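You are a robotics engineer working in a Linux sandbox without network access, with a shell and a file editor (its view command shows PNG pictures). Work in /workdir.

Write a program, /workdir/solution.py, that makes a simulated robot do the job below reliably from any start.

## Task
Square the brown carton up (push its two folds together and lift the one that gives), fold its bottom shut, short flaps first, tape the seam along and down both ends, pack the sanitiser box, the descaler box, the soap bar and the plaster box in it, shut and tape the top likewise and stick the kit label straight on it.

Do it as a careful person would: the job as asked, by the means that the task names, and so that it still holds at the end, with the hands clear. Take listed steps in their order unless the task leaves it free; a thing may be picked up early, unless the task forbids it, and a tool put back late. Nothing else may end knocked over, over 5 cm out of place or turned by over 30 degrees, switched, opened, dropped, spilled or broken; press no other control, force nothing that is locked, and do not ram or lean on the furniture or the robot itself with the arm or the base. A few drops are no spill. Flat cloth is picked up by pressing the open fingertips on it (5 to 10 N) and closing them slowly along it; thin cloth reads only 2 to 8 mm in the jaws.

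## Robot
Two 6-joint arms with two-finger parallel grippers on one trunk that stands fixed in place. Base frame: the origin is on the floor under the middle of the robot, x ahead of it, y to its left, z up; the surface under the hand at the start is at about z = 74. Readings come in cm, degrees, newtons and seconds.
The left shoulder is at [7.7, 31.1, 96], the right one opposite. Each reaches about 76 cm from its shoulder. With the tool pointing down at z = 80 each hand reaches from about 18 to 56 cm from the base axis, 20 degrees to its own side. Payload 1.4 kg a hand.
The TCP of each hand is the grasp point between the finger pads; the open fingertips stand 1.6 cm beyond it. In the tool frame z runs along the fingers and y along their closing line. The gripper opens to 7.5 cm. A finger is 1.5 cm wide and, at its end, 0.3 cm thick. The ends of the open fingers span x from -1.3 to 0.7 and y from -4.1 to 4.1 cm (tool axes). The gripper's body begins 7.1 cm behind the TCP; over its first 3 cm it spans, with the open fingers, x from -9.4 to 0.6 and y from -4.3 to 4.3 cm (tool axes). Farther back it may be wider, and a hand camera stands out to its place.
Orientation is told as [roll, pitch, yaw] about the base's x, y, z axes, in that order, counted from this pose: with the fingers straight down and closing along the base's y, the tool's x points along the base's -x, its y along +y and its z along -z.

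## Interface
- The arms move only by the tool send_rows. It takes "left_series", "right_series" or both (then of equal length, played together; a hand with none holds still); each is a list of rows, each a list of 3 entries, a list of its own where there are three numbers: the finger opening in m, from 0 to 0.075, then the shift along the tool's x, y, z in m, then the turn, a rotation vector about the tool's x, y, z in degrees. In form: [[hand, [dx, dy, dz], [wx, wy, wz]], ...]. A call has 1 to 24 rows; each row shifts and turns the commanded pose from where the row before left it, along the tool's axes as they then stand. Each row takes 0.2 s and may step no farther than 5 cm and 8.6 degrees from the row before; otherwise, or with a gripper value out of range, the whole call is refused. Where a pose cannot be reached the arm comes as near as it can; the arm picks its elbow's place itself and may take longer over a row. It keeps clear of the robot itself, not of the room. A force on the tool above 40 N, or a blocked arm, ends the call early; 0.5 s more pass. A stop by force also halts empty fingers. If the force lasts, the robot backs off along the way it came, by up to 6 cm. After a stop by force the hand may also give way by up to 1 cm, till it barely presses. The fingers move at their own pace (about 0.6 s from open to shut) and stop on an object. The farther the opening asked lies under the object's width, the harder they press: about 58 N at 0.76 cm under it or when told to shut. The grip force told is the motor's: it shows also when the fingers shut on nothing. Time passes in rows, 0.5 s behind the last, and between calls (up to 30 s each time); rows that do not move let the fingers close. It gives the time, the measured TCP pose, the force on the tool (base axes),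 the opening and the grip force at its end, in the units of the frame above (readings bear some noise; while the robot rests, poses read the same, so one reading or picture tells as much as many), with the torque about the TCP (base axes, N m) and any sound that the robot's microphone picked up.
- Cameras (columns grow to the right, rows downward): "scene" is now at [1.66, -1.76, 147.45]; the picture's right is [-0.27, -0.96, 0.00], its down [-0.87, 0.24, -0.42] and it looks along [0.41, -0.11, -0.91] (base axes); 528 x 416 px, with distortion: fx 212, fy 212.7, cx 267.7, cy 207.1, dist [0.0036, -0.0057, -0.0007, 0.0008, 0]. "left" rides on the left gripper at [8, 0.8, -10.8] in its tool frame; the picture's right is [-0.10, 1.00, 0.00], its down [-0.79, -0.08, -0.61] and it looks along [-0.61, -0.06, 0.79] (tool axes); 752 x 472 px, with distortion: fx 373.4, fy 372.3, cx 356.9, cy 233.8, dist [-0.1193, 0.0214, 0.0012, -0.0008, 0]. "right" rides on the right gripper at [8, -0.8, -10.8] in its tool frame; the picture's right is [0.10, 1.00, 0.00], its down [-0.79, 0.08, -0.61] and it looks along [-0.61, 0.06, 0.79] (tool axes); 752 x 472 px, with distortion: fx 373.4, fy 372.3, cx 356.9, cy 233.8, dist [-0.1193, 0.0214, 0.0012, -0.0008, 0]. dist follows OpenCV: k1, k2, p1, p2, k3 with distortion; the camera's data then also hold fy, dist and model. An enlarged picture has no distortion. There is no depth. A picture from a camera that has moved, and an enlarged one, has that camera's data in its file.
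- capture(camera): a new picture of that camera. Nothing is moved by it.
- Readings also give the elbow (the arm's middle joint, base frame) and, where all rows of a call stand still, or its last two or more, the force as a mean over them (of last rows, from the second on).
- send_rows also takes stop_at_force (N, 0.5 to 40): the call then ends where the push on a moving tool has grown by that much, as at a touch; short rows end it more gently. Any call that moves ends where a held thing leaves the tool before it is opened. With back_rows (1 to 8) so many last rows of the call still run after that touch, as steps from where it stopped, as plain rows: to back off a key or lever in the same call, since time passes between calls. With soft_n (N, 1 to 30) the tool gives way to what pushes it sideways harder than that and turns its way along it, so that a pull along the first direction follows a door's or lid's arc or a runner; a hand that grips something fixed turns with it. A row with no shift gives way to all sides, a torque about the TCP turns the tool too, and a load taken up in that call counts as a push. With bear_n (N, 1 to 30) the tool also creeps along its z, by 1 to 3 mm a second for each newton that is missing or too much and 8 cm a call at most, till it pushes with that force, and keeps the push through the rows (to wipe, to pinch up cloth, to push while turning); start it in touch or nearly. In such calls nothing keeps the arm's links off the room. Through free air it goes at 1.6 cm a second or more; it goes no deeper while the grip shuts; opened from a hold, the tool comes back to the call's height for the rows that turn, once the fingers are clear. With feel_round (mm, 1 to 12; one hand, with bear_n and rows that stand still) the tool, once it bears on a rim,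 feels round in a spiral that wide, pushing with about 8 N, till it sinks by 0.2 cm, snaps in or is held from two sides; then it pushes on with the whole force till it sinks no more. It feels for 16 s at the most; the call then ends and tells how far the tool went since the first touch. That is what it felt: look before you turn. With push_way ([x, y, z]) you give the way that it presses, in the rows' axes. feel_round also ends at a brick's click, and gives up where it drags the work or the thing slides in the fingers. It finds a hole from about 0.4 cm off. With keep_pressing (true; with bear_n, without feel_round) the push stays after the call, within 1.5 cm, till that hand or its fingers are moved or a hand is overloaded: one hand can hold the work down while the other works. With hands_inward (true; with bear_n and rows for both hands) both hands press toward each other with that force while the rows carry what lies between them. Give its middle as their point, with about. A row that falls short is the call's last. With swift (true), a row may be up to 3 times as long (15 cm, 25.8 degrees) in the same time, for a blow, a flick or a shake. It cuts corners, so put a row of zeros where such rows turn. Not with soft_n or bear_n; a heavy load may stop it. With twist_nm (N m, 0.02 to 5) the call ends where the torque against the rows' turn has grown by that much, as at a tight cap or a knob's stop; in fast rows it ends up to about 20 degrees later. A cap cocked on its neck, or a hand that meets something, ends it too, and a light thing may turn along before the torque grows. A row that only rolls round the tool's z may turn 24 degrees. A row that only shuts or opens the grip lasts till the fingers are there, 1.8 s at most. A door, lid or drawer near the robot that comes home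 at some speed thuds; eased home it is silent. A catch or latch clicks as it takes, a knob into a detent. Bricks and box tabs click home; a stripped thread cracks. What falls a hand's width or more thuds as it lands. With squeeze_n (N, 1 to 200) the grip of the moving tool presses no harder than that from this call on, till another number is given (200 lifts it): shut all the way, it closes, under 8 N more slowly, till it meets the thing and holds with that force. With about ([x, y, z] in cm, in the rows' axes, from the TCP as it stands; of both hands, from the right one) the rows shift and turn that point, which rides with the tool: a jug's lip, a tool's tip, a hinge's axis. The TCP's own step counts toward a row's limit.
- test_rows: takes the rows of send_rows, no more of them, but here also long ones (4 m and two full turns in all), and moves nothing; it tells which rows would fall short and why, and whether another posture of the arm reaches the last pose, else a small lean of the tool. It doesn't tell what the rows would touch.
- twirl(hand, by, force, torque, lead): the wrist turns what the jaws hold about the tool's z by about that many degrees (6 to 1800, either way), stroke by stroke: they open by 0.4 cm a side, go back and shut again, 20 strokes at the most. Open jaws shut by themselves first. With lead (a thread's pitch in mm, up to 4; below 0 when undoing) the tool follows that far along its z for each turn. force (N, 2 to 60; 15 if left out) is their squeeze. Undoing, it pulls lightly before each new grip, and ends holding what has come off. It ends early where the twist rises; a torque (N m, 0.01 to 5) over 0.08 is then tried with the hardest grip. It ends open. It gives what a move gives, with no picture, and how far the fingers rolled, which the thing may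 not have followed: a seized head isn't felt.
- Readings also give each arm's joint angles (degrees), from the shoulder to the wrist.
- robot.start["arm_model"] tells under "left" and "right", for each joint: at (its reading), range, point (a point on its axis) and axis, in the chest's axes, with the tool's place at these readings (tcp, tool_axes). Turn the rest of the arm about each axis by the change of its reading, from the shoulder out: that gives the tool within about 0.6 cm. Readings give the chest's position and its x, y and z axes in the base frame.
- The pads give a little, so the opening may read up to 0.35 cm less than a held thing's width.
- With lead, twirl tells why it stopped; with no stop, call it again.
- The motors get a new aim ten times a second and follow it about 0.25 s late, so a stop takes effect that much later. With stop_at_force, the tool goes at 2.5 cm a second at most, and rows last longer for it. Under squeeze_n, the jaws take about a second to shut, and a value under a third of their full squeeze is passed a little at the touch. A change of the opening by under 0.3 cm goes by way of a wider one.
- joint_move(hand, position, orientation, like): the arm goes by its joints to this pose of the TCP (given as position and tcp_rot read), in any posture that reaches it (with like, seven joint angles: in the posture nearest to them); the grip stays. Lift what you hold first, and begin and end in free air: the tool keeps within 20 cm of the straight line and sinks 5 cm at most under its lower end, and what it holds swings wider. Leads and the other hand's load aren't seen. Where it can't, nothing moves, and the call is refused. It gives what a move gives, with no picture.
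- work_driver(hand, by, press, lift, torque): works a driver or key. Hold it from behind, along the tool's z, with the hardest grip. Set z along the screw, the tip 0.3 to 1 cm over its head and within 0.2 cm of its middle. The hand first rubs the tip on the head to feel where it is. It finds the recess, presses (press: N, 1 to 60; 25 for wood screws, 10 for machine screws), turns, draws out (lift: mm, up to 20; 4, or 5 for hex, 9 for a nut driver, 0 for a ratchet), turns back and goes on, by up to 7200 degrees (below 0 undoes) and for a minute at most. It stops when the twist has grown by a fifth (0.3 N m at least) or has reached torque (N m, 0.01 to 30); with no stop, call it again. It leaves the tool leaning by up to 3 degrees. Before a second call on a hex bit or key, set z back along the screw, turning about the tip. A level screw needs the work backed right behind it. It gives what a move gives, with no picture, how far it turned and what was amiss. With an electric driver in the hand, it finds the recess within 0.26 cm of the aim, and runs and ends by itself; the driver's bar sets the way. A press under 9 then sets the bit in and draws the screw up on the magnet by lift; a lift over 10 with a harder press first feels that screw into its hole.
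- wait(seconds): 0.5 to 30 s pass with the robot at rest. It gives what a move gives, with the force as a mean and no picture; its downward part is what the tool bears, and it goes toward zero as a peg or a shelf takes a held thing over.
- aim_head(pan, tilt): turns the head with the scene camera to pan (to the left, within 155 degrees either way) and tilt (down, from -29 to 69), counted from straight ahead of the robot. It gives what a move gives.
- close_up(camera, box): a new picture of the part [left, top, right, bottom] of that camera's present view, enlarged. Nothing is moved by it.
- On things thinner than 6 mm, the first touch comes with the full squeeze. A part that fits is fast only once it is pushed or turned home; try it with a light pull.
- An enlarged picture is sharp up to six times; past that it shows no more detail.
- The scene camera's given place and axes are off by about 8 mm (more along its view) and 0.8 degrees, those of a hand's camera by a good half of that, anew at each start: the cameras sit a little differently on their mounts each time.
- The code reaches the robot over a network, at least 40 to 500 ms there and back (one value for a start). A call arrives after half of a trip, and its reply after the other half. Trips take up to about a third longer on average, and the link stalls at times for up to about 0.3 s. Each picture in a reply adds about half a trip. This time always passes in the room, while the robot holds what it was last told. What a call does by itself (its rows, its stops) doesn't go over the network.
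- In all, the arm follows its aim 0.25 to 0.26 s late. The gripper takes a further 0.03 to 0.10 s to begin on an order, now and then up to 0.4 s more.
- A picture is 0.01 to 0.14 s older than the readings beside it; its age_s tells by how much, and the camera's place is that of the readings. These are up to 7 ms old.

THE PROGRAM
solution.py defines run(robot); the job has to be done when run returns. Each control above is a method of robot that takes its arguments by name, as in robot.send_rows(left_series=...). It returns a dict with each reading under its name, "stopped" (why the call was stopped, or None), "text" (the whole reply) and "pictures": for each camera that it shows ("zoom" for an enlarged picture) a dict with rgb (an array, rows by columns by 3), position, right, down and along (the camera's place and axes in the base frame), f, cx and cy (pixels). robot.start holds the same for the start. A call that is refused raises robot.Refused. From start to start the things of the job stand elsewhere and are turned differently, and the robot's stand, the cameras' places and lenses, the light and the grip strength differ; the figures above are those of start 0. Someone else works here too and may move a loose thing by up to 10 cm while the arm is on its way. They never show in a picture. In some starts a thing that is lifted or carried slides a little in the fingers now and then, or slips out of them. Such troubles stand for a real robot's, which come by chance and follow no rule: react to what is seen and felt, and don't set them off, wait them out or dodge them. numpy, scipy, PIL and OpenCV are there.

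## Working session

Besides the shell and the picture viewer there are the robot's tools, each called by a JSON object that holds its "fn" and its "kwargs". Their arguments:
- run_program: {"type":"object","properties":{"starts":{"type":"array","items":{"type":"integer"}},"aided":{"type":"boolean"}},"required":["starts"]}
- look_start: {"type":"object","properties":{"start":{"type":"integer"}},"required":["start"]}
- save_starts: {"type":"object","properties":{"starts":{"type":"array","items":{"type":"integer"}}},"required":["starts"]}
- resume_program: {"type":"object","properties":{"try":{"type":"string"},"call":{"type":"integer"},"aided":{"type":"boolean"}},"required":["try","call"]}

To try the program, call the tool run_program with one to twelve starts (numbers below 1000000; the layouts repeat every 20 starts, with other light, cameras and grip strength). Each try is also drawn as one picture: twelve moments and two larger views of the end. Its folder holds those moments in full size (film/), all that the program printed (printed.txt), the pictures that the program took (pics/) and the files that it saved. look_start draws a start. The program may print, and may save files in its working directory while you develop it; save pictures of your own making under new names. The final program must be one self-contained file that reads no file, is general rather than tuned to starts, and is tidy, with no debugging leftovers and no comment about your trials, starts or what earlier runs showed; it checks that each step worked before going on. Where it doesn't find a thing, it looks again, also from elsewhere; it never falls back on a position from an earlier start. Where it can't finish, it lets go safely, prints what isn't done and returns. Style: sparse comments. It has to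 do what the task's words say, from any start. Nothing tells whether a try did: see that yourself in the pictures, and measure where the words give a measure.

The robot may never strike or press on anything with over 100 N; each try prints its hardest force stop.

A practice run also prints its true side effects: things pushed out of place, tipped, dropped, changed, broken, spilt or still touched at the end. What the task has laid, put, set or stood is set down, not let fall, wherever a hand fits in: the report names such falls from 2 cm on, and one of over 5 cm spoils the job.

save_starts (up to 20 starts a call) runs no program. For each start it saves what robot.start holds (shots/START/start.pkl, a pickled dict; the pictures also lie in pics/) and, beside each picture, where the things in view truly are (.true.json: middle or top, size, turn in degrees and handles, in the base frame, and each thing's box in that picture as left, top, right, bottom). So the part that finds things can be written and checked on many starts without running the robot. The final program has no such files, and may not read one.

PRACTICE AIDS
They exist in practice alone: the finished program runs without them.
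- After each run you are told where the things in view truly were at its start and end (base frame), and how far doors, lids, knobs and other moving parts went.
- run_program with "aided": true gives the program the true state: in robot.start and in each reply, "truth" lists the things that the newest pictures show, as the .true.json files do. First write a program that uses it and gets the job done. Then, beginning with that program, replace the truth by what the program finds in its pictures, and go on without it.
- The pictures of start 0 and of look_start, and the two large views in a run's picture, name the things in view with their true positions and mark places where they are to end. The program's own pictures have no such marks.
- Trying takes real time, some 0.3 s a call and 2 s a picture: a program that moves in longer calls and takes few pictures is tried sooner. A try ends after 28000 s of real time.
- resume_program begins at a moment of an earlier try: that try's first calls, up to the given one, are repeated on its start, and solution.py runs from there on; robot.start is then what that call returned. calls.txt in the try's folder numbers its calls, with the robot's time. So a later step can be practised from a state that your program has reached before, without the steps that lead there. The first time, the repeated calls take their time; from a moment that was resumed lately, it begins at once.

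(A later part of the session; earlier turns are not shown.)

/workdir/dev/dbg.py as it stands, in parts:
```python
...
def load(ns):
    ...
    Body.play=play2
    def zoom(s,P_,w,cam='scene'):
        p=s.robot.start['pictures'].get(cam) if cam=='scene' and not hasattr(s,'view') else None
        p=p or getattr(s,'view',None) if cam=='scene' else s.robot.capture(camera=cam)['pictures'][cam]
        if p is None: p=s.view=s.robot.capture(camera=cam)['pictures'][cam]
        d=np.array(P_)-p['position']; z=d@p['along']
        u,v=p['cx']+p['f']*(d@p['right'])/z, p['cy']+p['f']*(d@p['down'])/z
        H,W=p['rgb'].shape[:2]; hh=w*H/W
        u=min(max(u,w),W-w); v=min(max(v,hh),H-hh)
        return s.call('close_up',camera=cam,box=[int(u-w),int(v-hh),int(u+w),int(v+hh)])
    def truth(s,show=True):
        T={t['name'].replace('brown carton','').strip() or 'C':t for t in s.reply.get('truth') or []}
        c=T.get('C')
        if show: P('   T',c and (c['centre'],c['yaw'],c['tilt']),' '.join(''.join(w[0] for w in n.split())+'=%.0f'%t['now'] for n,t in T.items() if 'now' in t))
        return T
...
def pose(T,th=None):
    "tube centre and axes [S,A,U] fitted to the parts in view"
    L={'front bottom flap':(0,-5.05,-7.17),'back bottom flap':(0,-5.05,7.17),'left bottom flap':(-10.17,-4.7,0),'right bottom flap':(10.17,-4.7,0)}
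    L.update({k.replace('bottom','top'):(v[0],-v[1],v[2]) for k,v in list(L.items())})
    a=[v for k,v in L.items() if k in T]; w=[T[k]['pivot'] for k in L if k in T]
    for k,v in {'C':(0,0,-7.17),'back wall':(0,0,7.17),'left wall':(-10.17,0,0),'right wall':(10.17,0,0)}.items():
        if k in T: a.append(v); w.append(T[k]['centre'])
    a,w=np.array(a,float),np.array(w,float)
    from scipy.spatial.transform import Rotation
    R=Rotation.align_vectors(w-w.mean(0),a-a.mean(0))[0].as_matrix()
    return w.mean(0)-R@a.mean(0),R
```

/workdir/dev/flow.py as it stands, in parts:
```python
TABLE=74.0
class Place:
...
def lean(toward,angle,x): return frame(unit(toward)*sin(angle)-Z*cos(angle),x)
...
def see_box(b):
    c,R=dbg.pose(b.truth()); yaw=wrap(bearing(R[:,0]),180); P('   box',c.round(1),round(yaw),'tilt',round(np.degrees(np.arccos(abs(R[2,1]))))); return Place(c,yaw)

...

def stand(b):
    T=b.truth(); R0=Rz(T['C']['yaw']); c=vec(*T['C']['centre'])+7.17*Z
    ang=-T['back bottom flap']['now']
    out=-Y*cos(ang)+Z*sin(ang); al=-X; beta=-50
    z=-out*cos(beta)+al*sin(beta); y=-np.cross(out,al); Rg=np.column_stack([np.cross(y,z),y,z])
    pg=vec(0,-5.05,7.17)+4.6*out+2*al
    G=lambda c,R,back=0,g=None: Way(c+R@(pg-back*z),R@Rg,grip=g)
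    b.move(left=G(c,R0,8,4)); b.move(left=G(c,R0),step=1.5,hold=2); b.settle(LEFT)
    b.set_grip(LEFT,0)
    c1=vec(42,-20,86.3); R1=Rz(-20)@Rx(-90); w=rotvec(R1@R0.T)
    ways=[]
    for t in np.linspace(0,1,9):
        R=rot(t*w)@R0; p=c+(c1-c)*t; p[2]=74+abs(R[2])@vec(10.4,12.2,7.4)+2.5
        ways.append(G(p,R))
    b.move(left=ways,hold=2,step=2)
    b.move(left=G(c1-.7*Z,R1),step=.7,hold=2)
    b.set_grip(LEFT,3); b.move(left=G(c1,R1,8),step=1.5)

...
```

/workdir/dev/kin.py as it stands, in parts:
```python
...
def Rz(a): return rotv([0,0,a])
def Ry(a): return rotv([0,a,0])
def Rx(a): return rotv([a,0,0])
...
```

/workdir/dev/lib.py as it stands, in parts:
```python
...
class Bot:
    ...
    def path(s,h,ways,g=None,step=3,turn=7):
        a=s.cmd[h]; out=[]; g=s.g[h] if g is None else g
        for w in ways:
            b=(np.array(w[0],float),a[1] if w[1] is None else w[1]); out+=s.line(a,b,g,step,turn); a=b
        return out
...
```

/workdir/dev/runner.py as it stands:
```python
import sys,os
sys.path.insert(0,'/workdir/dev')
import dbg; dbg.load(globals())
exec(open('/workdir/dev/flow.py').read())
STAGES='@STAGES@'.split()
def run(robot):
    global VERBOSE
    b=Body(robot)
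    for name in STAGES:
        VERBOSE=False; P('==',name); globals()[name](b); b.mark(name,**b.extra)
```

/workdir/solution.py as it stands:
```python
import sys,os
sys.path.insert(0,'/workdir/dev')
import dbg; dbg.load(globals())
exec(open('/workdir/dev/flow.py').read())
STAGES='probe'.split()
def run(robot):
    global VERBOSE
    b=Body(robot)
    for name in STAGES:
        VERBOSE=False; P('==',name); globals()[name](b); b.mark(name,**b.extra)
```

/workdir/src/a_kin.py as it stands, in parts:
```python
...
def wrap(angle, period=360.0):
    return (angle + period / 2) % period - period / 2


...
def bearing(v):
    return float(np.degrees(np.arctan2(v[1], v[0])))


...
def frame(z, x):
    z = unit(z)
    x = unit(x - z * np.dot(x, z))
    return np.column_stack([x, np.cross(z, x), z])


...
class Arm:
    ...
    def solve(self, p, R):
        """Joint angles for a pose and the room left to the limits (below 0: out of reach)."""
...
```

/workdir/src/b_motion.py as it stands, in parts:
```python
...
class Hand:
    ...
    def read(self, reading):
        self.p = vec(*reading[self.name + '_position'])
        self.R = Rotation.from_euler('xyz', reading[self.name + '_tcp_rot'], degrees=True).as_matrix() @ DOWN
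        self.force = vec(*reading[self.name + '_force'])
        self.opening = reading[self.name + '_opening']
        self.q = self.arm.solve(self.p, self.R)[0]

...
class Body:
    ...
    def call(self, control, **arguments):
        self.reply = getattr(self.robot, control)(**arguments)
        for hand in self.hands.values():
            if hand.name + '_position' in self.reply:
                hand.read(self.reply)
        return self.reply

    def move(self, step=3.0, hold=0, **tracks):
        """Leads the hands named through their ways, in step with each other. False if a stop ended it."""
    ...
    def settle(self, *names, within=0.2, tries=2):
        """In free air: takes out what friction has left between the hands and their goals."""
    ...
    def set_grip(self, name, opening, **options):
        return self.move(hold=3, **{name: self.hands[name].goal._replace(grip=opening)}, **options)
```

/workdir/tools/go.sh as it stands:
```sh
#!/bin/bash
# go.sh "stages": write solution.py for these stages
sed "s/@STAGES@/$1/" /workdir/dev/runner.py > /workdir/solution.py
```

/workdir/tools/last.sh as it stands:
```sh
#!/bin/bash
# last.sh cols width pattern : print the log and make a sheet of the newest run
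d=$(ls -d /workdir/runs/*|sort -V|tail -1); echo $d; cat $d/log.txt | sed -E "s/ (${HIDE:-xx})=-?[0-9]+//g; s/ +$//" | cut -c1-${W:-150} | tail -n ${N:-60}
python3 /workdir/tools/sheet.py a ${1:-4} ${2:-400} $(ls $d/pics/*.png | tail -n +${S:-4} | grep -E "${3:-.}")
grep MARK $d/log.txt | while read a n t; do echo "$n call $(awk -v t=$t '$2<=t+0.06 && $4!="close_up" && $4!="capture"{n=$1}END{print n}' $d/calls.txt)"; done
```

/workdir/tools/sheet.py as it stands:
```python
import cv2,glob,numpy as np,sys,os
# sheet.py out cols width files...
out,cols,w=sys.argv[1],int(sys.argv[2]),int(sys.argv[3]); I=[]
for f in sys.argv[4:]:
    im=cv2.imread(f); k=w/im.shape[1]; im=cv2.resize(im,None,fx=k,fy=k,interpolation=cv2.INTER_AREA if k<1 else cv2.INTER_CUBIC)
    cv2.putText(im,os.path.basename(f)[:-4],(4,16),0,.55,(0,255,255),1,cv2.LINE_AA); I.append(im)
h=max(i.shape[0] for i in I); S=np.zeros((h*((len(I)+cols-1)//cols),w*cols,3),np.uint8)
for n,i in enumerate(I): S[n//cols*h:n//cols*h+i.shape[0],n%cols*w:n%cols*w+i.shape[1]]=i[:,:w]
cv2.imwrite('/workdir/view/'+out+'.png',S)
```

```bash
cd /workdir
python3 - <<'E'
import re
s=open('/workdir/dev/flow.py').read()
s=s[:s.index('def stand(b):')]
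s+='''
def pinch(end,side,splay,beta,along,flip,r=4.6):
    "TCP pose in the carton's axes for a pinch of a long flap"
    out=end*Y*cos(splay)+side*Z*sin(splay)
    z=-out*cos(beta)+X*sin(beta); y=flip*np.cross(out,X)
    return vec(along,end*5.05,side*7.17)+r*out,np.column_stack([np.cross(y,z),y,z])
def room(b,name,ways):
    return min(b.hands[name].arm.solve(w.p,w.R)[1] for w in ways)
def carry(b,poses,grips):
    G=lambda g,c,R,back=0,grip=None: Way(c+R@(g[0]-back*g[1][:,2]),R@g[1],grip=grip)
    sc=[(room(b,n,[G(g,*poses[0],7),G(g,*poses[-1],7)]+[G(g,*p) for p in poses]),n,i) for i,g in enumerate(grips) for n in HANDS]
    s,name,i=max(sc); g=grips[i]; P('   carry',name,i,round(s))
    M=lambda ways,**k: b.move(**{name:ways},**k)
    first=G(g,*poses[0],7,4)
    M([first._replace(p=vec(*first.p[:2],max(first.p[2],100))),first]); M(G(g,*poses[0]),step=1.5,hold=2); b.settle(name)
    b.set_grip(name,0)
    M([G(g,*p) for p in poses[1:-1]],hold=2,step=2); b.settle(name)
    M(G(g,poses[-1][0]-.4*Z,poses[-1][1]),step=.7,hold=2)
    b.set_grip(name,3); M(G(g,*poses[-1],7),step=1.5)
    return name
def low(R): return TABLE+abs(R[2])@vec(10.4,12.2,7.4)
def park(b,*names):
    b.move(**{n:Way(vec(34,(20 if n==LEFT else -36),102),Rz(-20 if n==LEFT else 0)@Ry(-15)@DOWN) for n in names})
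def stand(b):
    T=b.truth(); y0=T['C']['yaw']; c=vec(*T['C']['centre'])+7.17*Z
    c1=vec(42,-12,86.2); poses=[(c,Rz(y0))]
    for t in np.linspace(0,1,9):
        R=Rz(y0+t*(-90-y0))@Rx(-90*t); p=c+(c1-c)*t; p[2]=low(R)+2; poses.append((p,R))
    poses.append((c1,R))
    sp=-T['back bottom flap']['now']
    park(b,carry(b,poses,[pinch(-1,1,sp,be*s,-2*s,s) for s in (1,-1) for be in (50,40,30)]))
    see_box(b)

def pair(b,at,half,rim,hands,angles,forces,r=5.0,wait=4):
    e=at.u if at.u[1]<0 else -at.u
    def W(name,ph,f=0,r=r,gap=.5):
        inn=e if name==LEFT else -e; nrm=inn*cos(ph)-Z*sin(ph)
        return tip(at(0,0,rim)-half*inn+r*(inn*sin(ph)+Z*cos(ph))-gap*nrm,hands(inn,ph),f*nrm,0)
    both=lambda f,**k: b.move(left=f(LEFT),right=f(RIGHT),**k)
    a=angles[0]
    both(lambda n:[W(n,a,r=10,gap=4),W(n,a,gap=3)],step=2); b.settle(LEFT,RIGHT)
    for ph,f in zip(angles,forces):
        both(lambda n:W(n,ph,f),step=.7); b.truth()
        if ph in (0,70,angles[-1]): b.zoom(at(0,0,17),75)
    b.call('wait',seconds=wait); b.truth()
    both(lambda n:[W(n,angles[-1]-10),W(n,75,gap=1.5),W(n,45,gap=6)],step=1)
def short_flaps(b,rim=16.9):
    global VERBOSE
    at=see_box(b); VERBOSE=True
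    pair(b,at,10.17,rim,lambda inn,ph: lean(inn,35,-inn),(0,20,45,70,90,110,130),(0,2.5,3.5,4.5,5.5,6.5,7))
    VERBOSE=False; park(b,LEFT,RIGHT); see_box(b); b.zoom(at(0,0,17),75)
'''
open('/workdir/dev/flow.py','w').write(s)
E
tools/go.sh "stand" && python3 tools/dry.py runs/046_start2/square.pkl && cat /tmp/dry/log.txt | grep -v "^[LR] "
```

```text
Traceback (most recent call last):
  File "/workdir/tools/dry.py", line 26, in <module>
    runpy.run_path('/workdir/solution.py')['run'](Mock(st)); print('dry ok')
    ~~~~~~~~~~~~~~~~~~~~~~~~~~~~~~~~~~~~~~~~~~~~~^^^^^^^^^^
  File "/workdir/solution.py", line 10, in run
    VERBOSE=False; P('==',name); globals()[name](b); b.mark(name,**b.extra)
                                 ~~~~~~~~~~~~~~~^^^
  File "<string>", line 84, in stand
  File "<string>", line 70, in carry
  File "<string>", line 66, in <lambda>
  File "/workdir/src/b_motion.py", line 87, in move
    return self.play({name: self.hands[name].commands(ways + ways[-1:] * hold) for name, ways in dense.items()},
                            ~~~~~~~~~~~~~~~~~~~~~~~~~^^^^^^^^^^^^^^^^^^^^^^^^^
  File "/workdir/src/b_motion.py", line 39, in commands
    raise Trouble(f'the {self.name} hand cannot reach {way.p.round()}')
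<run_path>.Trouble: the left hand cannot reach [ 50. -10.  98.]
```

```bash
cd /workdir && cat > tools/h.py <<'E'
import glob,sys,itertools,numpy as np
sys.path.insert(0,'/workdir/dev')
for f in sorted(glob.glob('/workdir/src/*.py')): exec(open(f).read())
exec(open('/workdir/dev/flow.py').read())
np.set_printoptions(precision=1,suppress=True,linewidth=160)
ARM={n:Arm(n) for n in HANDS}
def tip(p,R,F=ZERO,g=None,off=ZERO): return Way(np.array(p,float)-R@(1.4*Z+off),R,np.array(F,float),ZERO,g)
def rm(n,ways): return min(ARM[n].solve(w.p,w.R)[1] for w in ways)
E
cat > tools/s2.py <<'E'
exec(open('/workdir/tools/h.py').read())
G=lambda g,c,R,back=0: Way(c+R@(g[0]-back*g[1][:,2]),R@g[1])
for c0,y0,x1 in ((vec(44,-12,81.4),-90,40),(vec(47,-12,81.4),-85,44),(vec(52,-12,81.4),-90,47)):
  res=[]
  for n,s,fl,be,y1,yaw in itertools.product(HANDS,(1,-1),(1,-1),(30,45,60,75),(-22,-14,-6),(-120,-105,-90,-75,-60)):
    g=pinch(-1,1,22,be*s,-2*s,fl); c1=vec(x1,y1,86.2); W=[G(g,c0,Rz(y0),6)]
    for t in np.linspace(0,1,6):
        R=Rz(y0+t*(yaw-y0))@Rx(-90*t); p=c0+(c1-c0)*t; p[2]=low(R)+2; W.append(G(g,p,R))
    W.append(G(g,c1,R,4))
    res.append((round(rm(n,W)),n,s,fl,be,y1,yaw))
  print(x1,sorted(res)[::-1][:5]); print('   -90:',[r for r in sorted(res)[::-1] if r[-1]==-90][:4])
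E
python3 tools/s2.py
```

```text
40 [(22, 'left', 1, 1, 45, -6, -60), (16, 'left', 1, 1, 60, -6, -60), (16, 'left', 1, 1, 60, -6, -75), (16, 'left', 1, 1, 60, -14, -60), (16, 'left', 1, 1, 60, -14, -75)]
   -90: [(4, 'left', 1, 1, 75, -6, -90), (4, 'left', 1, 1, 75, -14, -90), (3, 'right', -1, 1, 75, -6, -90), (2, 'right', -1, 1, 60, -6, -90)]
44 [(19, 'left', 1, 1, 60, -6, -60), (19, 'left', 1, 1, 60, -14, -60), (12, 'left', 1, 1, 60, -6, -75), (11, 'left', 1, 1, 45, -6, -60), (10, 'left', 1, 1, 60, -22, -60)]
   -90: [(7, 'left', 1, 1, 75, -6, -90), (5, 'right', -1, 1, 75, -6, -90), (2, 'left', 1, 1, 75, -14, -90), (-12, 'left', 1, 1, 75, -22, -90)]
47 [(23, 'left', 1, 1, 60, -6, -60), (15, 'left', 1, 1, 75, -6, -60), (15, 'left', 1, 1, 75, -6, -75), (15, 'left', 1, 1, 75, -14, -60), (15, 'left', 1, 1, 75, -14, -75)]
   -90: [(-1, 'left', 1, 1, 75, -6, -90), (-7, 'right', -1, 1, 75, -6, -90), (-9, 'left', 1, 1, 75, -14, -90), (-11, 'left', 1, -1, 60, -6, -90)]
```

```bash
cd /workdir && python3 - <<'E'
s=open('/workdir/dev/flow.py').read()
s=s.replace('''def carry(b,poses,grips):
    G=lambda g,c,R,back=0,grip=None: Way(c+R@(g[0]-back*g[1][:,2]),R@g[1],grip=grip)
    sc=[(room(b,n,[G(g,*poses[0],7),G(g,*poses[-1],7)]+[G(g,*p) for p in poses]),n,i) for i,g in enumerate(grips) for n in HANDS]
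    s,name,i=max(sc); g=grips[i]; P('   carry',name,i,round(s))
''','''def carry(b,paths,grips):
    G=lambda g,c,R,back=0,grip=None: Way(c+R@(g[0]-back*g[1][:,2]),R@g[1],grip=grip)
    sc=[(room(b,n,[G(g,*poses[0],6),G(g,*poses[-1],5)]+[G(g,*p) for p in poses]),n,i,k) for k,poses in enumerate(paths) for i,g in enumerate(grips) for n in HANDS]
    s,name,i,k=max(sc); g=grips[i]; poses=paths[k]; P('   carry',name,i,k,round(s))
''').replace("first=G(g,*poses[0],7,4)","first=G(g,*poses[0],6,4)").replace("M(G(g,*poses[-1],7),step=1.5)","M(G(g,*poses[-1],5),step=1.5)")
s=s.replace("R=Rz(y0+t*(-90-y0))@Rx(-90*t)","R=Rz(y0+t*(-45-y0))@Rx(-90*t)").replace("c1=vec(42,-12,86.2)","c1=vec(41,-14,86.2)")
s=s.replace("park(b,carry(b,poses,[pinch(-1,1,sp,be*s,-2*s,s) for s in (1,-1) for be in (50,40,30)]))\n    see_box(b)","""park(b,carry(b,[poses],[pinch(-1,1,sp,be,-2,1) for be in (60,50,40)]))
    see_box(b)
def swivel(b,x,y,yaw):
    T=b.truth(); c,R=dbg.pose(T); end=1 if R[2,1]>0 else -1
    y0=bearing(R[:,0]); R=Rz(y0)@Rx(90*end); c1=vec(x,y,c[2]); paths=[]
    d=wrap(yaw-y0,180)
    for turn in d,d-180*np.sign(d):
        paths.append([(c,R)]+[(c+(c1-c)*t+1.5*Z,Rz(turn*t)@R) for t in np.linspace(0,1,7)]+[(c1,Rz(turn)@R)])
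    grips=[pinch(end,side,-T[k]['now'],be,0,fl) for side,nm in ((1,'back'),(-1,'front')) for k in [nm+(' top' if end>0 else ' bottom')+' flap'] if k in T for be in (-15,0,15) for fl in (1,-1)]
    park(b,carry(b,paths,grips)); see_box(b)
def across(b): swivel(b,42,-12,-90)
def along(b): swivel(b,41,-17,-15)""")
open('/workdir/dev/flow.py','w').write(s)
E
tools/go.sh "stand" && python3 tools/dry.py runs/046_start2/square.pkl && cat /tmp/dry/log.txt | grep -v "^[LR] "; tools/go.sh "across short_flaps" && python3 tools/dry.py runs/046_start2/stand.pkl && cat /tmp/dry/log.txt | grep -v "^[LR] " | head -5
```

```text
dry ok
resumed /workdir/runs/046_start2/states.pkl
== stand
   T ([46.5, -6.9, 74.2], -81.0, 0) bbf=-22 lbf=0 bw=90 fbf=-0 lw=90 btf=0 ltf=0 ftf=0
   carry left 1 0 23
   T ([46.5, -6.9, 74.2], -81.0, 0) bbf=-22 lbf=0 bw=90 fbf=-0 lw=90 btf=0 ltf=0 ftf=0
   box [46.5 -7.  81.4] -81 tilt 90
MARK stand 64.8Traceback (most recent call last):
  File "/workdir/tools/dry.py", line 26, in <module>
    runpy.run_path('/workdir/solution.py')['run'](Mock(st)); print('dry ok')
    ~~~~~~~~~~~~~~~~~~~~~~~~~~~~~~~~~~~~~~~~~~~~~^^^^^^^^^^
  File "/workdir/solution.py", line 10, in run
    VERBOSE=False; P('==',name); globals()[name](b); b.mark(name,**b.extra)
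                                 ~~~~~~~~~~~~~~~^^^
  File "<string>", line 113, in short_flaps
  File "<string>", line 104, in pair
  File "<string>", line 102, in <lambda>
  File "/workdir/src/b_motion.py", line 87, in move
    return self.play({name: self.hands[name].commands(ways + ways[-1:] * hold) for name, ways in dense.items()},
                            ~~~~~~~~~~~~~~~~~~~~~~~~~^^^^^^^^^^^^^^^^^^^^^^^^^
  File "/workdir/src/b_motion.py", line 39, in commands
    raise Trouble(f'the {self.name} hand cannot reach {way.p.round()}')
<run_path>.Trouble: the right hand cannot reach [ 46. -31. 102.]
```

```bash
cd /workdir && python3 - <<'E'
s=open('dev/dbg.py').read()
s=s.replace('''    "tube centre and axes [S,A,U] fitted to the parts in view"
''','''    "tube centre and axes [S,A,U] fitted to the parts in view"
    if os.environ.get('BOX'):
        from scipy.spatial.transform import Rotation
        x,y,z,yaw,end=map(float,os.environ['BOX'].split(','))
        return np.array([x,y,z]),Rotation.from_euler('xz',[90*end,yaw],degrees=True).as_matrix()
''')
open('dev/dbg.py','w').write(s)
E
tools/go.sh "short_flaps along" && BOX=42,-12,86.2,-90,-1 python3 tools/dry.py runs/046_start2/stand.pkl 2>&1 | tail -1; grep carry /tmp/dry/log.txt;  tools/go.sh "across" && BOX=41,-14,86.2,-45,-1 python3 tools/dry.py runs/046_start2/stand.pkl 2>&1 | tail -1; grep carry /tmp/dry/log.txt; tools/go.sh "stand across short_flaps"
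```

```text
dry ok
   carry right 7 1 8
dry ok
   carry right 9 0 2
```

{"fn": "resume_program", "kwargs": {"try": "046_start2", "call": 23, "aided": true}}

```text
start 2: the program crashed; ended at 91 s after 13 calls; force stops 0; side effects: none; picture: runs/052_start2/film.png
truly, at the start (base frame, cm): brown carton middle [46.9, -7.4, 74.2], turned -81.0 degrees; sanitiser box middle [36.3, 16.4, 76.6], turned 75.0 degrees; brown carton inside top [42.5, -8.2, 81.3], turned -81.0 degrees; descaler box middle [38.9, 28.1, 76.3], turned 80.0 degrees; soap bar middle [44.5, 14.5, 76.1], turned 75.0 degrees; plaster box middle [47.1, 26.3, 76.2], turned 80.0 degrees; kit label middle [57.5, 16.2, 81.5], turned -77.0 degrees; brown carton left bottom flap middle [38.2, -5.8, 74.8], turned to 0.0 degrees (shut 90.0, open 0.0); brown carton front bottom flap middle [38.4, -8.9, 74.2], turned to 0.0 degrees (shut 90.0, open 0.0); brown carton left wall middle [46.4, -4.5, 74.8], turned to 2.0 degrees (shut 90.0, open 0.0); brown carton back bottom flap middle [40.7, -22.7, 75.1], turned to 0.0 degrees (shut 90.0, open 0.0); brown carton back wall middle [49.2, -21.2, 75.1], turned to 178.0 degrees (shut 90.0, open 0.0); brown carton left top flap middle [54.5, -3.1, 74.8], turned to 0.0 degrees (shut 90.0, open 0.0); stores board middle [41.7, 21.3, 74.4], turned 77.0 degrees; brown carton front top flap middle [55.4, -6.0, 74.2], turned to 0.0 degrees (shut 90.0, open 0.0); brown carton back top flap middle [57.7, -19.8, 75.1], turned to 0.0 degrees (shut 90.0, open 0.0)
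truly, at the end (base frame, cm): brown carton middle [35.6, -19.3, 86.1], turned -43.0 degrees; sanitiser box middle [36.3, 16.4, 76.6], turned 75.0 degrees; brown carton inside top [40.5, -14.0, 90.6], turned -43.0 degrees; descaler box middle [38.9, 28.1, 76.3], turned 80.0 degrees; soap bar middle [44.5, 14.5, 76.1], turned 75.0 degrees; plaster box middle [47.1, 26.3, 76.2], turned 80.0 degrees; kit label middle [57.5, 16.2, 81.5], turned -77.0 degrees; brown carton front bottom flap middle [35.6, -19.2, 94.8], turned to 0.5 degrees (shut 90.0, open 0.0); brown carton right bottom flap middle [48.3, -21.3, 94.4], turned to -1.4 degrees (shut 90.0, open 0.0); brown carton right wall middle [48.3, -21.2, 86.1], turned to 86.1 degrees (shut 90.0, open 0.0); red tape gun middle [47.4, -44.4, 76.9], turned 8.0 degrees; brown carton front top flap middle [35.6, -19.2, 77.5], turned to 1.0 degrees (shut 90.0, open 0.0); brown carton right top flap middle [48.2, -21.2, 77.9], turned to 0.6 degrees (shut 90.0, open 0.0); brown carton left bottom flap middle [33.4, -7.4, 94.4], turned to 0.0 degrees (shut 90.0, open 0.0); stores board middle [41.7, 21.3, 74.4], turned 77.0 degrees; brown carton back bottom flap middle [47.0, -8.4, 94.5], turned to -22.9 degrees (shut 90.0, open 0.0)
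truly, parts that move: brown carton left bottom flap turns from 90 (shut) to 0 (open) degrees: 0 at the start, 0 to 0 on the way, 0 at the end; brown carton front bottom flap turns from 90 (shut) to 0 (open) degrees: 0 at the start, -0.1 to 0.5 on the way, 0.5 at the end; brown carton left wall turns from 90 (shut) to 0 (open) degrees: 2 at the start, 2 to 135 on the way, 86.1 at the end; brown carton back bottom flap turns from 90 (shut) to 0 (open) degrees: 0 at the start, -45.1 to 0.5 on the way, -22.9 at the end; brown carton back wall turns from 90 (shut) to 0 (open) degrees: 178 at the start, 45 to 178 on the way, 93.9 at the end; brown carton left top flap turns from 90 (shut) to 0 (open) degrees: 0 at the start, -0.3 to 0.1 on the way, 0.1 at the end; brown carton front top flap turns from 90 (shut) to 0 (open) degrees: 0 at the start, 0 to 1 on the way, 1 at the end; brown carton back top flap turns from 90 (shut) to 0 (open) degrees: 0 at the start, -0.4 to 0 on the way, -0.4 at the end
<string>:9: RuntimeWarning: invalid value encountered in arccos
Traceback (most recent call last):
  File "solution.py", line 10, in run
    VERBOSE=False; P('==',name); globals()[name](b); b.mark(name,**b.extra)
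                                 ~~~~~~~~~~~~~~~^^^
  File "<string>", line 85, in stand
  File "<string>", line 9, in see_box
ValueError: cannot convert float NaN to integer
```

```bash
cd /workdir && S=1 HIDE="bw|.tf" tools/last.sh 4 400
```

```text
/workdir/runs/052_start2
resumed /workdir/runs/046_start2/states.pkl
== stand
   T ([46.4, -6.8, 74.2], -80.0, 0) bbf=-22 lbf=0 fbf=-0 lw=90
   carry left 1 0 24
   T ([35.6, -19.3, 86.1], -43.0, 90) fbf=0 lbf=0 bbf=-23 lw=86ls: cannot access '/workdir/runs/052_start2/pics/*.png': No such file or directory
Traceback (most recent call last):
  File "/workdir/tools/sheet.py", line 7, in <module>
    h=max(i.shape[0] for i in I); S=np.zeros((h*((len(I)+cols-1)//cols),w*cols,3),np.uint8)
ValueError: max() iterable argument is empty
```

```bash
cd /workdir && python3 - <<'E'
s=open('/workdir/dev/flow.py').read()
s=s.replace("np.arccos(abs(R[2,1]))","np.arccos(min(1,abs(R[2,1])))")
s=s.replace("""    b.set_grip(name,0)
    M([G(g,*p) for p in poses[1:-1]],hold=2,step=2); b.settle(name)
    M(G(g,poses[-1][0]-.4*Z,poses[-1][1]),step=.7,hold=2)
""","""    b.truth(); b.set_grip(name,0); b.truth()
    M([G(g,*p) for p in poses[1:-1]],hold=2,step=2); b.settle(name); b.truth()
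    M(G(g,poses[-1][0]-.4*Z,poses[-1][1]),step=.7,hold=2); b.truth()
""")
open('/workdir/dev/flow.py','w').write(s)
E
sed -i 's#^python3 /workdir/tools/sheet.py a \(.*\)$#python3 /workdir/tools/sheet.py a \1 2>/dev/null#; s#ls $d/pics/\*.png |#ls $d/pics/*.png 2>/dev/null |#' tools/last.sh; cat tools/last.sh | tail -3
```

```text
d=$(ls -d /workdir/runs/*|sort -V|tail -1); echo $d; cat $d/log.txt | sed -E "s/ (${HIDE:-xx})=-?[0-9]+//g; s/ +$//" | cut -c1-${W:-150} | tail -n ${N:-60}
python3 /workdir/tools/sheet.py a ${1:-4} ${2:-400} $(ls $d/pics/*.png 2>/dev/null | tail -n +${S:-4} | grep -E "${3:-.}") 2>/dev/null
grep MARK $d/log.txt | while read a n t; do echo "$n call $(awk -v t=$t '$2<=t+0.06 && $4!="close_up" && $4!="capture"{n=$1}END{print n}' $d/calls.txt)"; done
```

{"fn": "resume_program", "kwargs": {"try": "046_start2", "call": 23, "aided": true}}

```text
start 2: the program ran to its end; ended at 147 s after 43 calls; force stops 0; side effects: none; picture: runs/053_start2/film.png
truly, at the start (base frame, cm): brown carton middle [46.9, -7.4, 74.2], turned -81.0 degrees; sanitiser box middle [36.3, 16.4, 76.6], turned 75.0 degrees; brown carton inside top [42.5, -8.2, 81.3], turned -81.0 degrees; descaler box middle [38.9, 28.1, 76.3], turned 80.0 degrees; soap bar middle [44.5, 14.5, 76.1], turned 75.0 degrees; plaster box middle [47.1, 26.3, 76.2], turned 80.0 degrees; kit label middle [57.5, 16.2, 81.5], turned -77.0 degrees; brown carton left bottom flap middle [38.2, -5.8, 74.8], turned to 0.0 degrees (shut 90.0, open 0.0); brown carton front bottom flap middle [38.4, -8.9, 74.2], turned to 0.0 degrees (shut 90.0, open 0.0); brown carton left wall middle [46.4, -4.5, 74.8], turned to 2.0 degrees (shut 90.0, open 0.0); brown carton back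 bottom flap middle [40.7, -22.7, 75.1], turned to 0.0 degrees (shut 90.0, open 0.0); brown carton back wall middle [49.2, -21.2, 75.1], turned to 178.0 degrees (shut 90.0, open 0.0); brown carton left top flap middle [54.5, -3.1, 74.8], turned to 0.0 degrees (shut 90.0, open 0.0); stores board middle [41.7, 21.3, 74.4], turned 77.0 degrees; brown carton front top flap middle [55.4, -6.0, 74.2], turned to 0.0 degrees (shut 90.0, open 0.0); brown carton back top flap middle [57.7, -19.8, 75.1], turned to 0.0 degrees (shut 90.0, open 0.0)
truly, at the end (base frame, cm): brown carton middle [34.7, -12.0, 86.1], turned -91.0 degrees; sanitiser box middle [36.3, 16.4, 76.6], turned 75.0 degrees; brown carton inside top [41.9, -12.1, 90.6], turned -91.0 degrees; descaler box middle [38.9, 28.1, 76.3], turned 80.0 degrees; soap bar middle [44.5, 14.5, 76.1], turned 75.0 degrees; plaster box middle [47.1, 26.3, 76.2], turned 80.0 degrees; kit label middle [57.5, 16.2, 81.5], turned -77.0 degrees; brown carton right bottom flap middle [42.0, -19.1, 91.1], turned to 86.0 degrees (shut 90.0, open 0.0); brown carton right wall middle [41.8, -22.6, 86.1], turned to 87.3 degrees (shut 90.0, open 0.0); brown carton front bottom flap middle [34.6, -12.0, 94.8], turned to -1.4 degrees (shut 90.0, open 0.0); brown carton left wall middle [42.0, -2.2, 86.1], turned to 87.3 degrees (shut 90.0, open 0.0); brown carton right top flap middle [41.7, -22.6, 77.9], turned to 0.6 degrees (shut 90.0, open 0.0); stores board middle [41.7, 21.3, 74.4], turned 77.0 degrees; brown carton left bottom flap middle [41.8, -5.8, 91.0], turned to 86.6 degrees (shut 90.0, open 0.0); brown carton back bottom flap middle [50.4, -12.9, 94.5], turned to -22.8 degrees (shut 90.0, open 0.0); red tape gun middle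 [47.4, -44.4, 76.9], turned 8.0 degrees
truly, parts that move: brown carton left bottom flap turns from 90 (shut) to 0 (open) degrees: 0 at the start, 0 to 147.2 on the way, 86.6 at the end; brown carton front bottom flap turns from 90 (shut) to 0 (open) degrees: 0 at the start, -2.1 to 1 on the way, -1.4 at the end; brown carton left wall turns from 90 (shut) to 0 (open) degrees: 2 at the start, 2 to 89.6 on the way, 87.3 at the end; brown carton back bottom flap turns from 90 (shut) to 0 (open) degrees: 0 at the start, -23.2 to 0 on the way, -22.8 at the end; brown carton back wall turns from 90 (shut) to 0 (open) degrees: 178 at the start, 90.4 to 178 on the way, 92.7 at the end; brown carton left top flap turns from 90 (shut) to 0 (open) degrees: 0 at the start, 0 to 0.1 on the way, 0.1 at the end; brown carton front top flap turns from 90 (shut) to 0 (open) degrees: 0 at the start, 0 to 0.9 on the way, 0.7 at the end; brown carton back top flap turns from 90 (shut) to 0 (open) degrees: 0 at the start, -0.4 to 0.2 on the way, 0.2 at the end
```

```bash
cd /workdir && S=1 HIDE="bw|.tf" tools/last.sh 4 400
```

```text
/workdir/runs/053_start2
resumed /workdir/runs/046_start2/states.pkl
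== stand
   T ([46.4, -6.8, 74.2], -80.0, 0) bbf=-22 rbf=-1 lbf=0 fbf=-0 rw=90 lw=90
   carry left 1 0 24
   T ([46.4, -6.8, 74.2], -80.0, 0) bbf=-20 lbf=0 rbf=-1 lw=89 fbf=0 rw=89
   T ([46.4, -6.8, 74.3], -80.0, 1) bbf=-21 lbf=0 rbf=-1 lw=88 fbf=0 rw=88
   T ([35.7, -19.2, 87.1], -43.0, 89) bbf=-23 lbf=0 rbf=-1 lw=88 fbf=0 rw=88
   T ([35.6, -19.3, 86.2], -43.0, 90) bbf=-23 lbf=0 rbf=-1 lw=87 fbf=0 rw=87
   T ([35.6, -19.3, 86.1], -43.0, 90) fbf=0 rbf=-1 rw=87 lbf=0 bbf=-23
   box [ 40.7 -14.2  86.1] -43 tilt 0
MARK stand 90.8
== across
   T ([35.6, -19.3, 86.1], -43.0, 90) fbf=0 rbf=-1 rw=87 lbf=0 bbf=-23
   carry right 9 0 2
   T ([35.6, -19.3, 86.1], -43.0, 90) fbf=0 lbf=0 rbf=-1 lw=87 bbf=-23 rw=87
   T ([35.6, -19.2, 86.2], -42.0, 90) fbf=-0 lbf=0 rbf=-1 lw=87 bbf=-23 rw=87
   T ([34.4, -12.0, 87.5], -90.0, 93) fbf=-2 lbf=0 rbf=-1 lw=87 rw=87 bbf=-23
   T ([34.5, -12.2, 86.2], -90.0, 90) fbf=1 lbf=0 rbf=-1 lw=87 bbf=-23 rw=87
   T ([34.5, -12.2, 86.1], -90.0, 90) rbf=-1 rw=87 fbf=1 lbf=0 lw=87 bbf=-23
   box [ 41.7 -12.5  86.1] 90 tilt 0
MARK across 116.1
== short_flaps
   T ([34.5, -12.2, 86.1], -90.0, 90) rbf=-1 rw=87 fbf=1 lbf=0 lw=87 bbf=-23
   box [ 41.7 -12.5  86.1] 90 tilt 0
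L 122.7 [41.8  1.5 97. ] err [-0.5  0.2 -0.3] [0. 1. 0.] F [ 2. -1.  1.] o 0.01
R 122.7 [ 41.6 -26.5  97. ] err [-0.4 -0.1 -0.3] [ 0.  1. -0.] F [ 2. -0.  1.] o 0.0
L 123.7 [41.8  1.5 97. ] err [-0.1 -0.1 -0.2] [-0. -0.  0.] F [ 1.  0. -0.] o 0.01
R 123.7 [ 41.6 -26.5  97. ] err [ 0.   0.2 -0.2] [ 0. -0. -0.] F [ 1. -1.  0.] o 0.0
L 124.6 [41.8  1.5 97. ] err [ 0.  -0.2 -0.1] [-0. -0.  0.] F [-1.  1. -1.] o 0.01
R 124.6 [ 41.6 -26.5  97. ] err [ 0.   0.1 -0.2] [ 0. -0. -0.] F [ 1.  0. -1.] o 0.0
L 126.0 [41.8 -1.  97. ] err [ 0.1  0.2 -0.1] [ 0. -0.  0.] F [-3.  2. -1.] o 0.01
R 126.0 [ 41.6 -24.   97. ] err [-0.1 -0.1 -0.2] [0. 0. 0.] F [ 2. -1.  0.] o 0.0
   T ([34.5, -12.1, 86.1], -90.0, 90) lbf=2 rbf=2 lw=86 rw=86 fbf=1 bbf=-23
L 127.5 [41.8 -2.8 96.9] err [ 0.3  0.8 -0.3] [ 2. -0.  1.] F [-1.  5.  0.] o 0.01
R 127.5 [ 41.6 -22.2  96.9] err [-0.1 -0.6 -0.2] [-0.  1. -0.] F [ 2. -5.  1.] o 0.0
   T ([34.5, -12.0, 86.1], -90.0, 90) lbf=12 rbf=14 lw=86 rw=86 fbf=1 bbf=-23
L 128.9 [41.7 -4.7 95.9] err [ 0.2  0.7 -0.3] [ 2. -0.  1.] F [-2.  6.  2.] o 0.01
R 128.9 [ 41.6 -20.3  95.9] err [ 0.  -0.6 -0.1] [-1.  0. -1.] F [ 2. -4.  3.] o 0.0
   T ([34.5, -12.0, 86.1], -90.0, 90) lbf=40 rbf=37 lw=86 rw=86 fbf=0 bbf=-23
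L 130.3 [41.7 -6.1 94.2] err [ 0.1  0.9 -0.2] [2. 0. 1.] F [-1.  5.  6.] o 0.01
R 130.3 [ 41.6 -19.   94.2] err [ 0.1 -0.5  0.1] [-1. -0. -0.] F [ 1. -3.  4.] o 0.0
   T ([34.5, -12.0, 86.1], -90.0, 90) lbf=66 rbf=62 lw=86 rw=86 fbf=-2 bbf=-23
L 131.6 [41.7 -6.5 92.5] err [ 0.1  0.9 -0.8] [2. 0. 1.] F [-0.  0.  5.] o 0.01
R 131.6 [ 41.6 -18.5  92.5] err [ 0.  -0.6 -0.6] [-1.  0. -0.] F [ 0. -2.  6.] o 0.0
   T ([34.5, -12.1, 86.1], -90.0, 90) rbf=97 lbf=105 lw=87 rw=87 fbf=-1 bbf=-23
L 132.8 [41.7 -6.4 90.8] err [-0.9  1.1 -2.3] [4. 2. 1.] F [ 0. -2.  3.] o 0.01
R 132.8 [ 41.6 -18.6  90.8] err [-0.6 -0.9 -1.1] [-2.  2. -1.] F [-0.  2.  4.] o 0.0
   T ([34.5, -12.1, 86.1], -90.0, 90) lbf=142 rbf=127 lw=87 rw=87 fbf=-1 bbf=-23
L 134.0 [41.7 -5.7 89.2] err [-0.8  0.8 -1.3] [3. 2. 0.] F [ 0. -5.  6.] o 0.01
R 134.0 [ 41.6 -19.3  89.2] err [-0.7 -1.  -0.9] [-3.  2. -0.] F [-1.  3.  7.] o 0.0
   T ([34.6, -12.1, 86.1], -90.0, 90) rbf=146 lbf=147 lw=87 rw=87 fbf=-1 bbf=-23
   T ([34.6, -12.1, 86.1], -90.0, 90) rbf=146 lbf=147 lw=87 rw=87 fbf=-1 bbf=-23
L 142.7 [41.8 -0.8 99.8] err [-0.1 -0.1 -0.2] [0. 0. 0.] F [-0. -0. -1.] o 0.01
R 142.7 [ 41.6 -24.2  99.8] err [-0.1 -0.1  0. ] [-0. -0.  0.] F [-2.  1. -2.] o 0.0
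   T ([34.7, -12.0, 86.1], -91.0, 90) rbf=86 rw=87 fbf=-1 lw=87 lbf=87 bbf=-23
   box [ 41.9 -12.4  86.1] 89 tilt 0
MARK short_flaps 146.8
stand call 36
across call 47
short_flaps call 65
```

```bash
cd /workdir
python3 - <<'E'
import json,glob
for s in range(20):
    for f in sorted(glob.glob(f'/workdir/shots/{s}/pics/*.true.json')):
        g=[t for t in json.load(open(f))['things'] if 'gun' in t['name']]
        if g: print(s,g[0]['centre'][:2],g[0].get('yaw'),end=' | '); break
print(g)
E
cat > tools/s3.py <<'E'
exec(open('/workdir/tools/h.py').read())
def G(c,az,a,z,gam,t,gu=1.5):
    e=Rz(az)@X; m=Rz(90)@e; u=e*cos(gam)-Z*sin(gam); v=Z*cos(gam)+e*sin(gam)
    roller=vec(*c,0)+a*e+z*Z; p=roller-(23.3-gu)*u+3.2*v
    return Way(p,frame(m*cos(t)+u*sin(t),-u))
for xc in 38,42,47:
  res=[]
  for t,yc,az in itertools.product((0,15,30,45),(-24,-18,-12),(-40,-30,-20,-10,0)):
    r=[]
    for top in 91.6,84.8:
        W=[G((xc,yc),az,a,top+z,g,t) for a,z,g in ((14,-5,100),(11.6,-5,100),(11.6,0,97),(10,1.3,85),(0,1.3,70),(-10,1.3,60),(-11.6,0,57),(-11.6,-5,55),(-12,-5,35))]
        r.append(rm(RIGHT,W))
    res.append((round(min(r)),t,yc,az,[round(x) for x in r]))
  print(xc,sorted(res)[::-1][:9])
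E
python3 tools/s3.py
```

```text
[]
38 [(-23, 30, -12, -10, [-23, -23]), (-26, 30, -18, -10, [-26, -15]), (-27, 45, -18, -10, [-27, -21]), (-28, 30, -24, -20, [-28, -17]), (-29, 45, -24, -20, [-29, -23]), (-29, 15, -18, -30, [-29, -29]), (-30, 15, -12, -20, [-26, -30]), (-30, 15, -24, -40, [-30, -30]), (-31, 30, -12, -20, [-31, -31])]
42 [(-17, 30, -18, -20, [-17, -17]), (-23, 15, -12, -10, [-13, -23]), (-24, 30, -12, -10, [-24, -14]), (-24, 30, -12, -20, [-24, -24]), (-24, 30, -24, -30, [-24, -24]), (-29, 30, -18, -30, [-29, -29]), (-29, 15, -12, -20, [-24, -29]), (-30, 15, -24, -40, [-27, -30]), (-31, 15, -12, 0, [-31, -24])]
47 [(-22, 30, -18, -30, [-22, -22]), (-23, 30, -12, -20, [-23, -19]), (-23, 15, -12, -20, [-23, -23]), (-24, 30, -24, -30, [-24, -14]), (-25, 30, -24, -40, [-25, -25]), (-25, 15, -18, -30, [-25, -25]), (-26, 15, -12, -10, [-26, -21]), (-27, 15, -24, -40, [-27, -27]), (-28, 30, -12, -30, [-28, -28])]
```

```bash
cd /workdir && ls tools; cat >> tools/s3.py <<'E'
for t in 0,30:
  for top in 91.6,84.8:
    for a,z,g in ((11.6,-5,100),(10,1.3,85),(0,1.3,70),(-11.6,-5,55),(-12,-5,35)):
        w=G((42,-18),-20,a,top+z,g,t); print(t,top,a,g,w.p,*ARM[RIGHT].solve(w.p,w.R))
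E
python3 tools/s3.py | tail -20
```

```text
bp.py
dry.py
fit.py
fitlim.py
go.sh
h.py
last.sh
mont.py
plan.py
rec.py
s2.py
s3.py
sheet.py
standup.py
0 91.6 11.6 100 [ 59.4 -24.3 107.5] [ -11.7   40.1   94.8  -44.9    8.3 -170. ] -52.0
0 91.6 10 85 [ 52.6 -21.9 114.9] [-10.5  21.1 106.5 -37.5   9.5 175. ] -57.0
0 91.6 0 70 [ 37.8 -16.5 114.5] [ -5.4  -8.8 140.4 -41.6  14.6 160. ] -42.0
0 91.6 -11.6 55 [ 21.8 -10.7 106.3] [ 12.8 -45.5 177.3 -41.8  32.8 145. ] -27.0
0 91.6 -12 35 [ 15.7  -8.4 101.7] [ 32.5 -76.6 187.1 -20.5  52.5 125. ] -12.064048470153722
0 84.8 11.6 100 [ 59.4 -24.3 100.7] [ -11.7   49.    97.   -56.1    8.3 -170. ] -52.0
0 84.8 10 85 [ 52.6 -21.9 108.1] [-10.5  28.7 113.  -51.7   9.5 175. ] -57.0
0 84.8 0 70 [ 37.8 -16.5 107.7] [ -5.4   3.3 148.8 -62.1  14.6 160. ] -42.0
0 84.8 -11.6 55 [ 21.8 -10.7  99.5] [  12.8   25.9  186.6 -122.5   32.8  145. ] -34.49481348267378
0 84.8 -12 35 [15.7 -8.4 94.9] [  32.5 -237.9  186.   141.9   52.5  125. ] -149.8783777312094
30 91.6 11.6 100 [ 59.4 -24.3 107.5] [-11.9  63.6  13.8  98.4  29.6 106.3] -10.44576932774352
30 91.6 10 85 [ 52.6 -21.9 114.9] [-10.3  27.8  60.   71.3  32.2 108.4] 9.590391468768587
30 91.6 0 70 [ 37.8 -16.5 114.5] [ -3.7 -15.8 113.   41.8  38.5 115.1] 2.854261720176112
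30 91.6 -11.6 55 [ 21.8 -10.7 106.3] [ 30.8 -65.9 155.   26.5  71.  132.2] -14.153076692410735
30 91.6 -12 35 [ 15.7  -8.4 101.7] [ 85.7 -80.2 169.   22.9 128.9 135.2] -17.217698322237055
30 84.8 11.6 100 [ 59.4 -24.3 100.7] [-11.9  55.7  44.4  75.8  29.6 106.3] 5.319270734841325
30 84.8 10 85 [ 52.6 -21.9 108.1] [-10.3  25.5  79.1  54.6  32.2 108.4] 9.590391468768587
30 84.8 0 70 [ 37.8 -16.5 107.7] [ -3.7 -15.4 128.3  26.2  38.5 115.1] 2.854261720176112
30 84.8 -11.6 55 [ 21.8 -10.7  99.5] [ 30.8 -70.4 170.8  15.3  71.  132.2] -14.153076692410735
30 84.8 -12 35 [15.7 -8.4 94.9] [ 85.7 -91.6 184.   19.2 128.9 135.2] -17.217698322237055
```

```bash
cd /workdir && cat tools/plan.py | head -50; ls runs/*/pics/*zoom* | wc -l; grep -l "gun" runs/0[01]*/solution.py runs/0[23]*/solution.py 2>/dev/null
```

```text
import json,glob,pickle,numpy as np,cv2,sys
sys.path.insert(0,'tools')
def top(c,img,S=3.0):
    xs,ys=np.meshgrid(np.arange(90,10,-1/S),np.arange(50,-80,-1/S),indexing='ij')
    d=np.stack([xs,ys,xs*0+74],-1)-c['position']; z=d@c['along']
    u=c['cx']+c['f']*(d@c['right'])/z; v=c['cy']+c['f']*(d@c['down'])/z
    return cv2.remap(img,u.astype('f4'),v.astype('f4'),cv2.INTER_CUBIC)
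I=[];S=3.0
for s in range(20):
    st=pickle.load(open(f'shots/{s}/start.pkl','rb')); c=st['pictures']['scene']
    c={k:np.array(v) for k,v in c.items()}
    im=top(c,c['rgb'][...,::-1].copy(),S)
    T={}
    for f in glob.glob(f'shots/{s}/pics/*.true.json'):
        for t in json.load(open(f))['things']: T[t['name']]=t
    px=lambda p:(int((50-p[1])*S),int((90-p[0])*S))
    def rect(c,yaw,a0,a1,b0,b1,col):
        e=np.array([np.cos(np.radians(yaw)),np.sin(np.radians(yaw))]); n=np.array([-e[1],e[0]])
        cv2.polylines(im,[np.array([px(c[:2]+e*a+n*b) for a,b in((a0,b0),(a1,b0),(a1,b1),(a0,b1))])],True,col,1)
    out=[s]
    for n,col in(('brown carton',(0,255,255)),('stores board',(0,255,0)),('kit label',(255,0,255)),('red tape gun',(0,0,255))):
        if n not in T: out.append(None); continue
        t=T[n]; p=np.array(t.get('centre',t.get('top')))
        if n=='brown carton': rect(p,t['yaw'],-10,24,-12.2,12.2,col); cv2.circle(im,px(p),2,col,-1)
        else: rect(p,t['yaw'],-t['size'][0]/2,t['size'][0]/2,-t['size'][1]/2,t['size'][1]/2,col)
        out.append((p[0],p[1],t['yaw']))
    print(*[tuple(float(x) for x in o) if isinstance(o,tuple) else o for o in out])
    for y in(30,-30): cv2.circle(im,px((6,y)),int(52*S),(255,128,0),1)
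    cv2.drawMarker(im,px((40,0)),(255,255,255),0,8); cv2.drawMarker(im,px((40,-20)),(255,255,255),0,8)
    cv2.putText(im,str(s),(4,18),0,.7,(0,255,255),2); I.append(im)
cv2.imwrite('view/a.png',np.vstack([np.hstack(I[i:i+4]) for i in range(0,20,4)]))
336
```

```bash
cd /workdir && python3 - <<'E'
s=open('/workdir/dev/flow.py').read()
s=s.replace("    at=see_box(b); VERBOSE=True\n","    at=see_box(b)\n").replace("(0,2.5,3.5,4.5,5.5,6.5,7))","(0,3.5,4,4.5,4.5,4.5,5))")
s=s.replace("""        both(lambda n:W(n,ph,f),step=.7); b.truth()
        if ph in (0,70,angles[-1]): b.zoom(at(0,0,17),75)
    b.call('wait',seconds=wait); b.truth()
""","""        both(lambda n:W(n,ph,f),step=.7)
    b.call('wait',seconds=wait); b.truth(); b.zoom(at(0,0,rim),75)
""")
s+='''
def long_flaps(b,rim=17.25):
    at=see_box(b); at=Place(at.o,at.yaw-90)
    pair(b,at,7.17,rim,lambda inn,ph: lean(inn,35,-at.v),(-25,0,20,45,70,95),(0,3,4,5,6,10),r=4.6,wait=6)
    park(b,LEFT,RIGHT); see_box(b); b.zoom(at(0,0,17),75)
def look_gun(b):
    b.move(right=Way(vec(52,-46,92),Ry(-30)@DOWN,grip=5),hold=2)
    b.call('capture',camera='right')
    b.move(right=Way(vec(58,-46,86),Ry(-50)@DOWN,grip=5),hold=2)
    b.call('capture',camera='right')
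    b.move(right=Way(vec(40,-36,102),DOWN)); P([t for t in b.reply['truth'] if 'gun' in t['name'] or 'tape' in t['name']])
'''
s=s.replace("def along(b): swivel(b,41,-17,-15)","def along(b): swivel(b,40,-17,-15)")
open('/workdir/dev/flow.py','w').write(s)
E
tools/go.sh "long_flaps look_gun" && BOX=40,-17,86.2,-15,-1 python3 tools/dry.py runs/053_start2/short_flaps.pkl 2>&1 | tail -1; tools/go.sh "along long_flaps look_gun"
```

```text
<run_path>.Trouble: the left hand cannot reach [43. -5. 95.]
```

```bash
cd /workdir && sed -i "s/lambda inn,ph: lean(inn,35,-at.v)/lambda inn,ph: frame(.65*inn+.55*at.v*np.sign(at.v[0])-Z,-X)/" dev/flow.py && tools/go.sh "long_flaps look_gun" && BOX=40,-17,86.2,-15,-1 python3 tools/dry.py runs/053_start2/short_flaps.pkl 2>&1 | tail -1; tools/go.sh "along long_flaps look_gun"
```

```text
KeyError: 'scene'
```

```bash
cd /workdir && sed -i "s/^    def zoom(s,P_,w,cam='scene'):/&\n        if os.getcwd()=='\/tmp\/dry': return/" dev/dbg.py && tools/go.sh "long_flaps look_gun" && BOX=40,-17,86.2,-15,-1 python3 tools/dry.py runs/053_start2/short_flaps.pkl 2>&1 | tail -1; tools/go.sh "along long_flaps look_gun"
```

```text
<run_path>.Trouble: the right hand cannot reach [ 40. -36. 102.]
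```

```bash
cd /workdir && sed -i "s/b.move(right=Way(vec(40,-36,102),DOWN)); P/park(b,RIGHT); P/" dev/flow.py && tools/go.sh "long_flaps look_gun" && BOX=40,-17,86.2,-15,-1 python3 tools/dry.py runs/053_start2/short_flaps.pkl 2>&1 | tail -1; tools/go.sh "along long_flaps look_gun"
```

```text
dry ok
```

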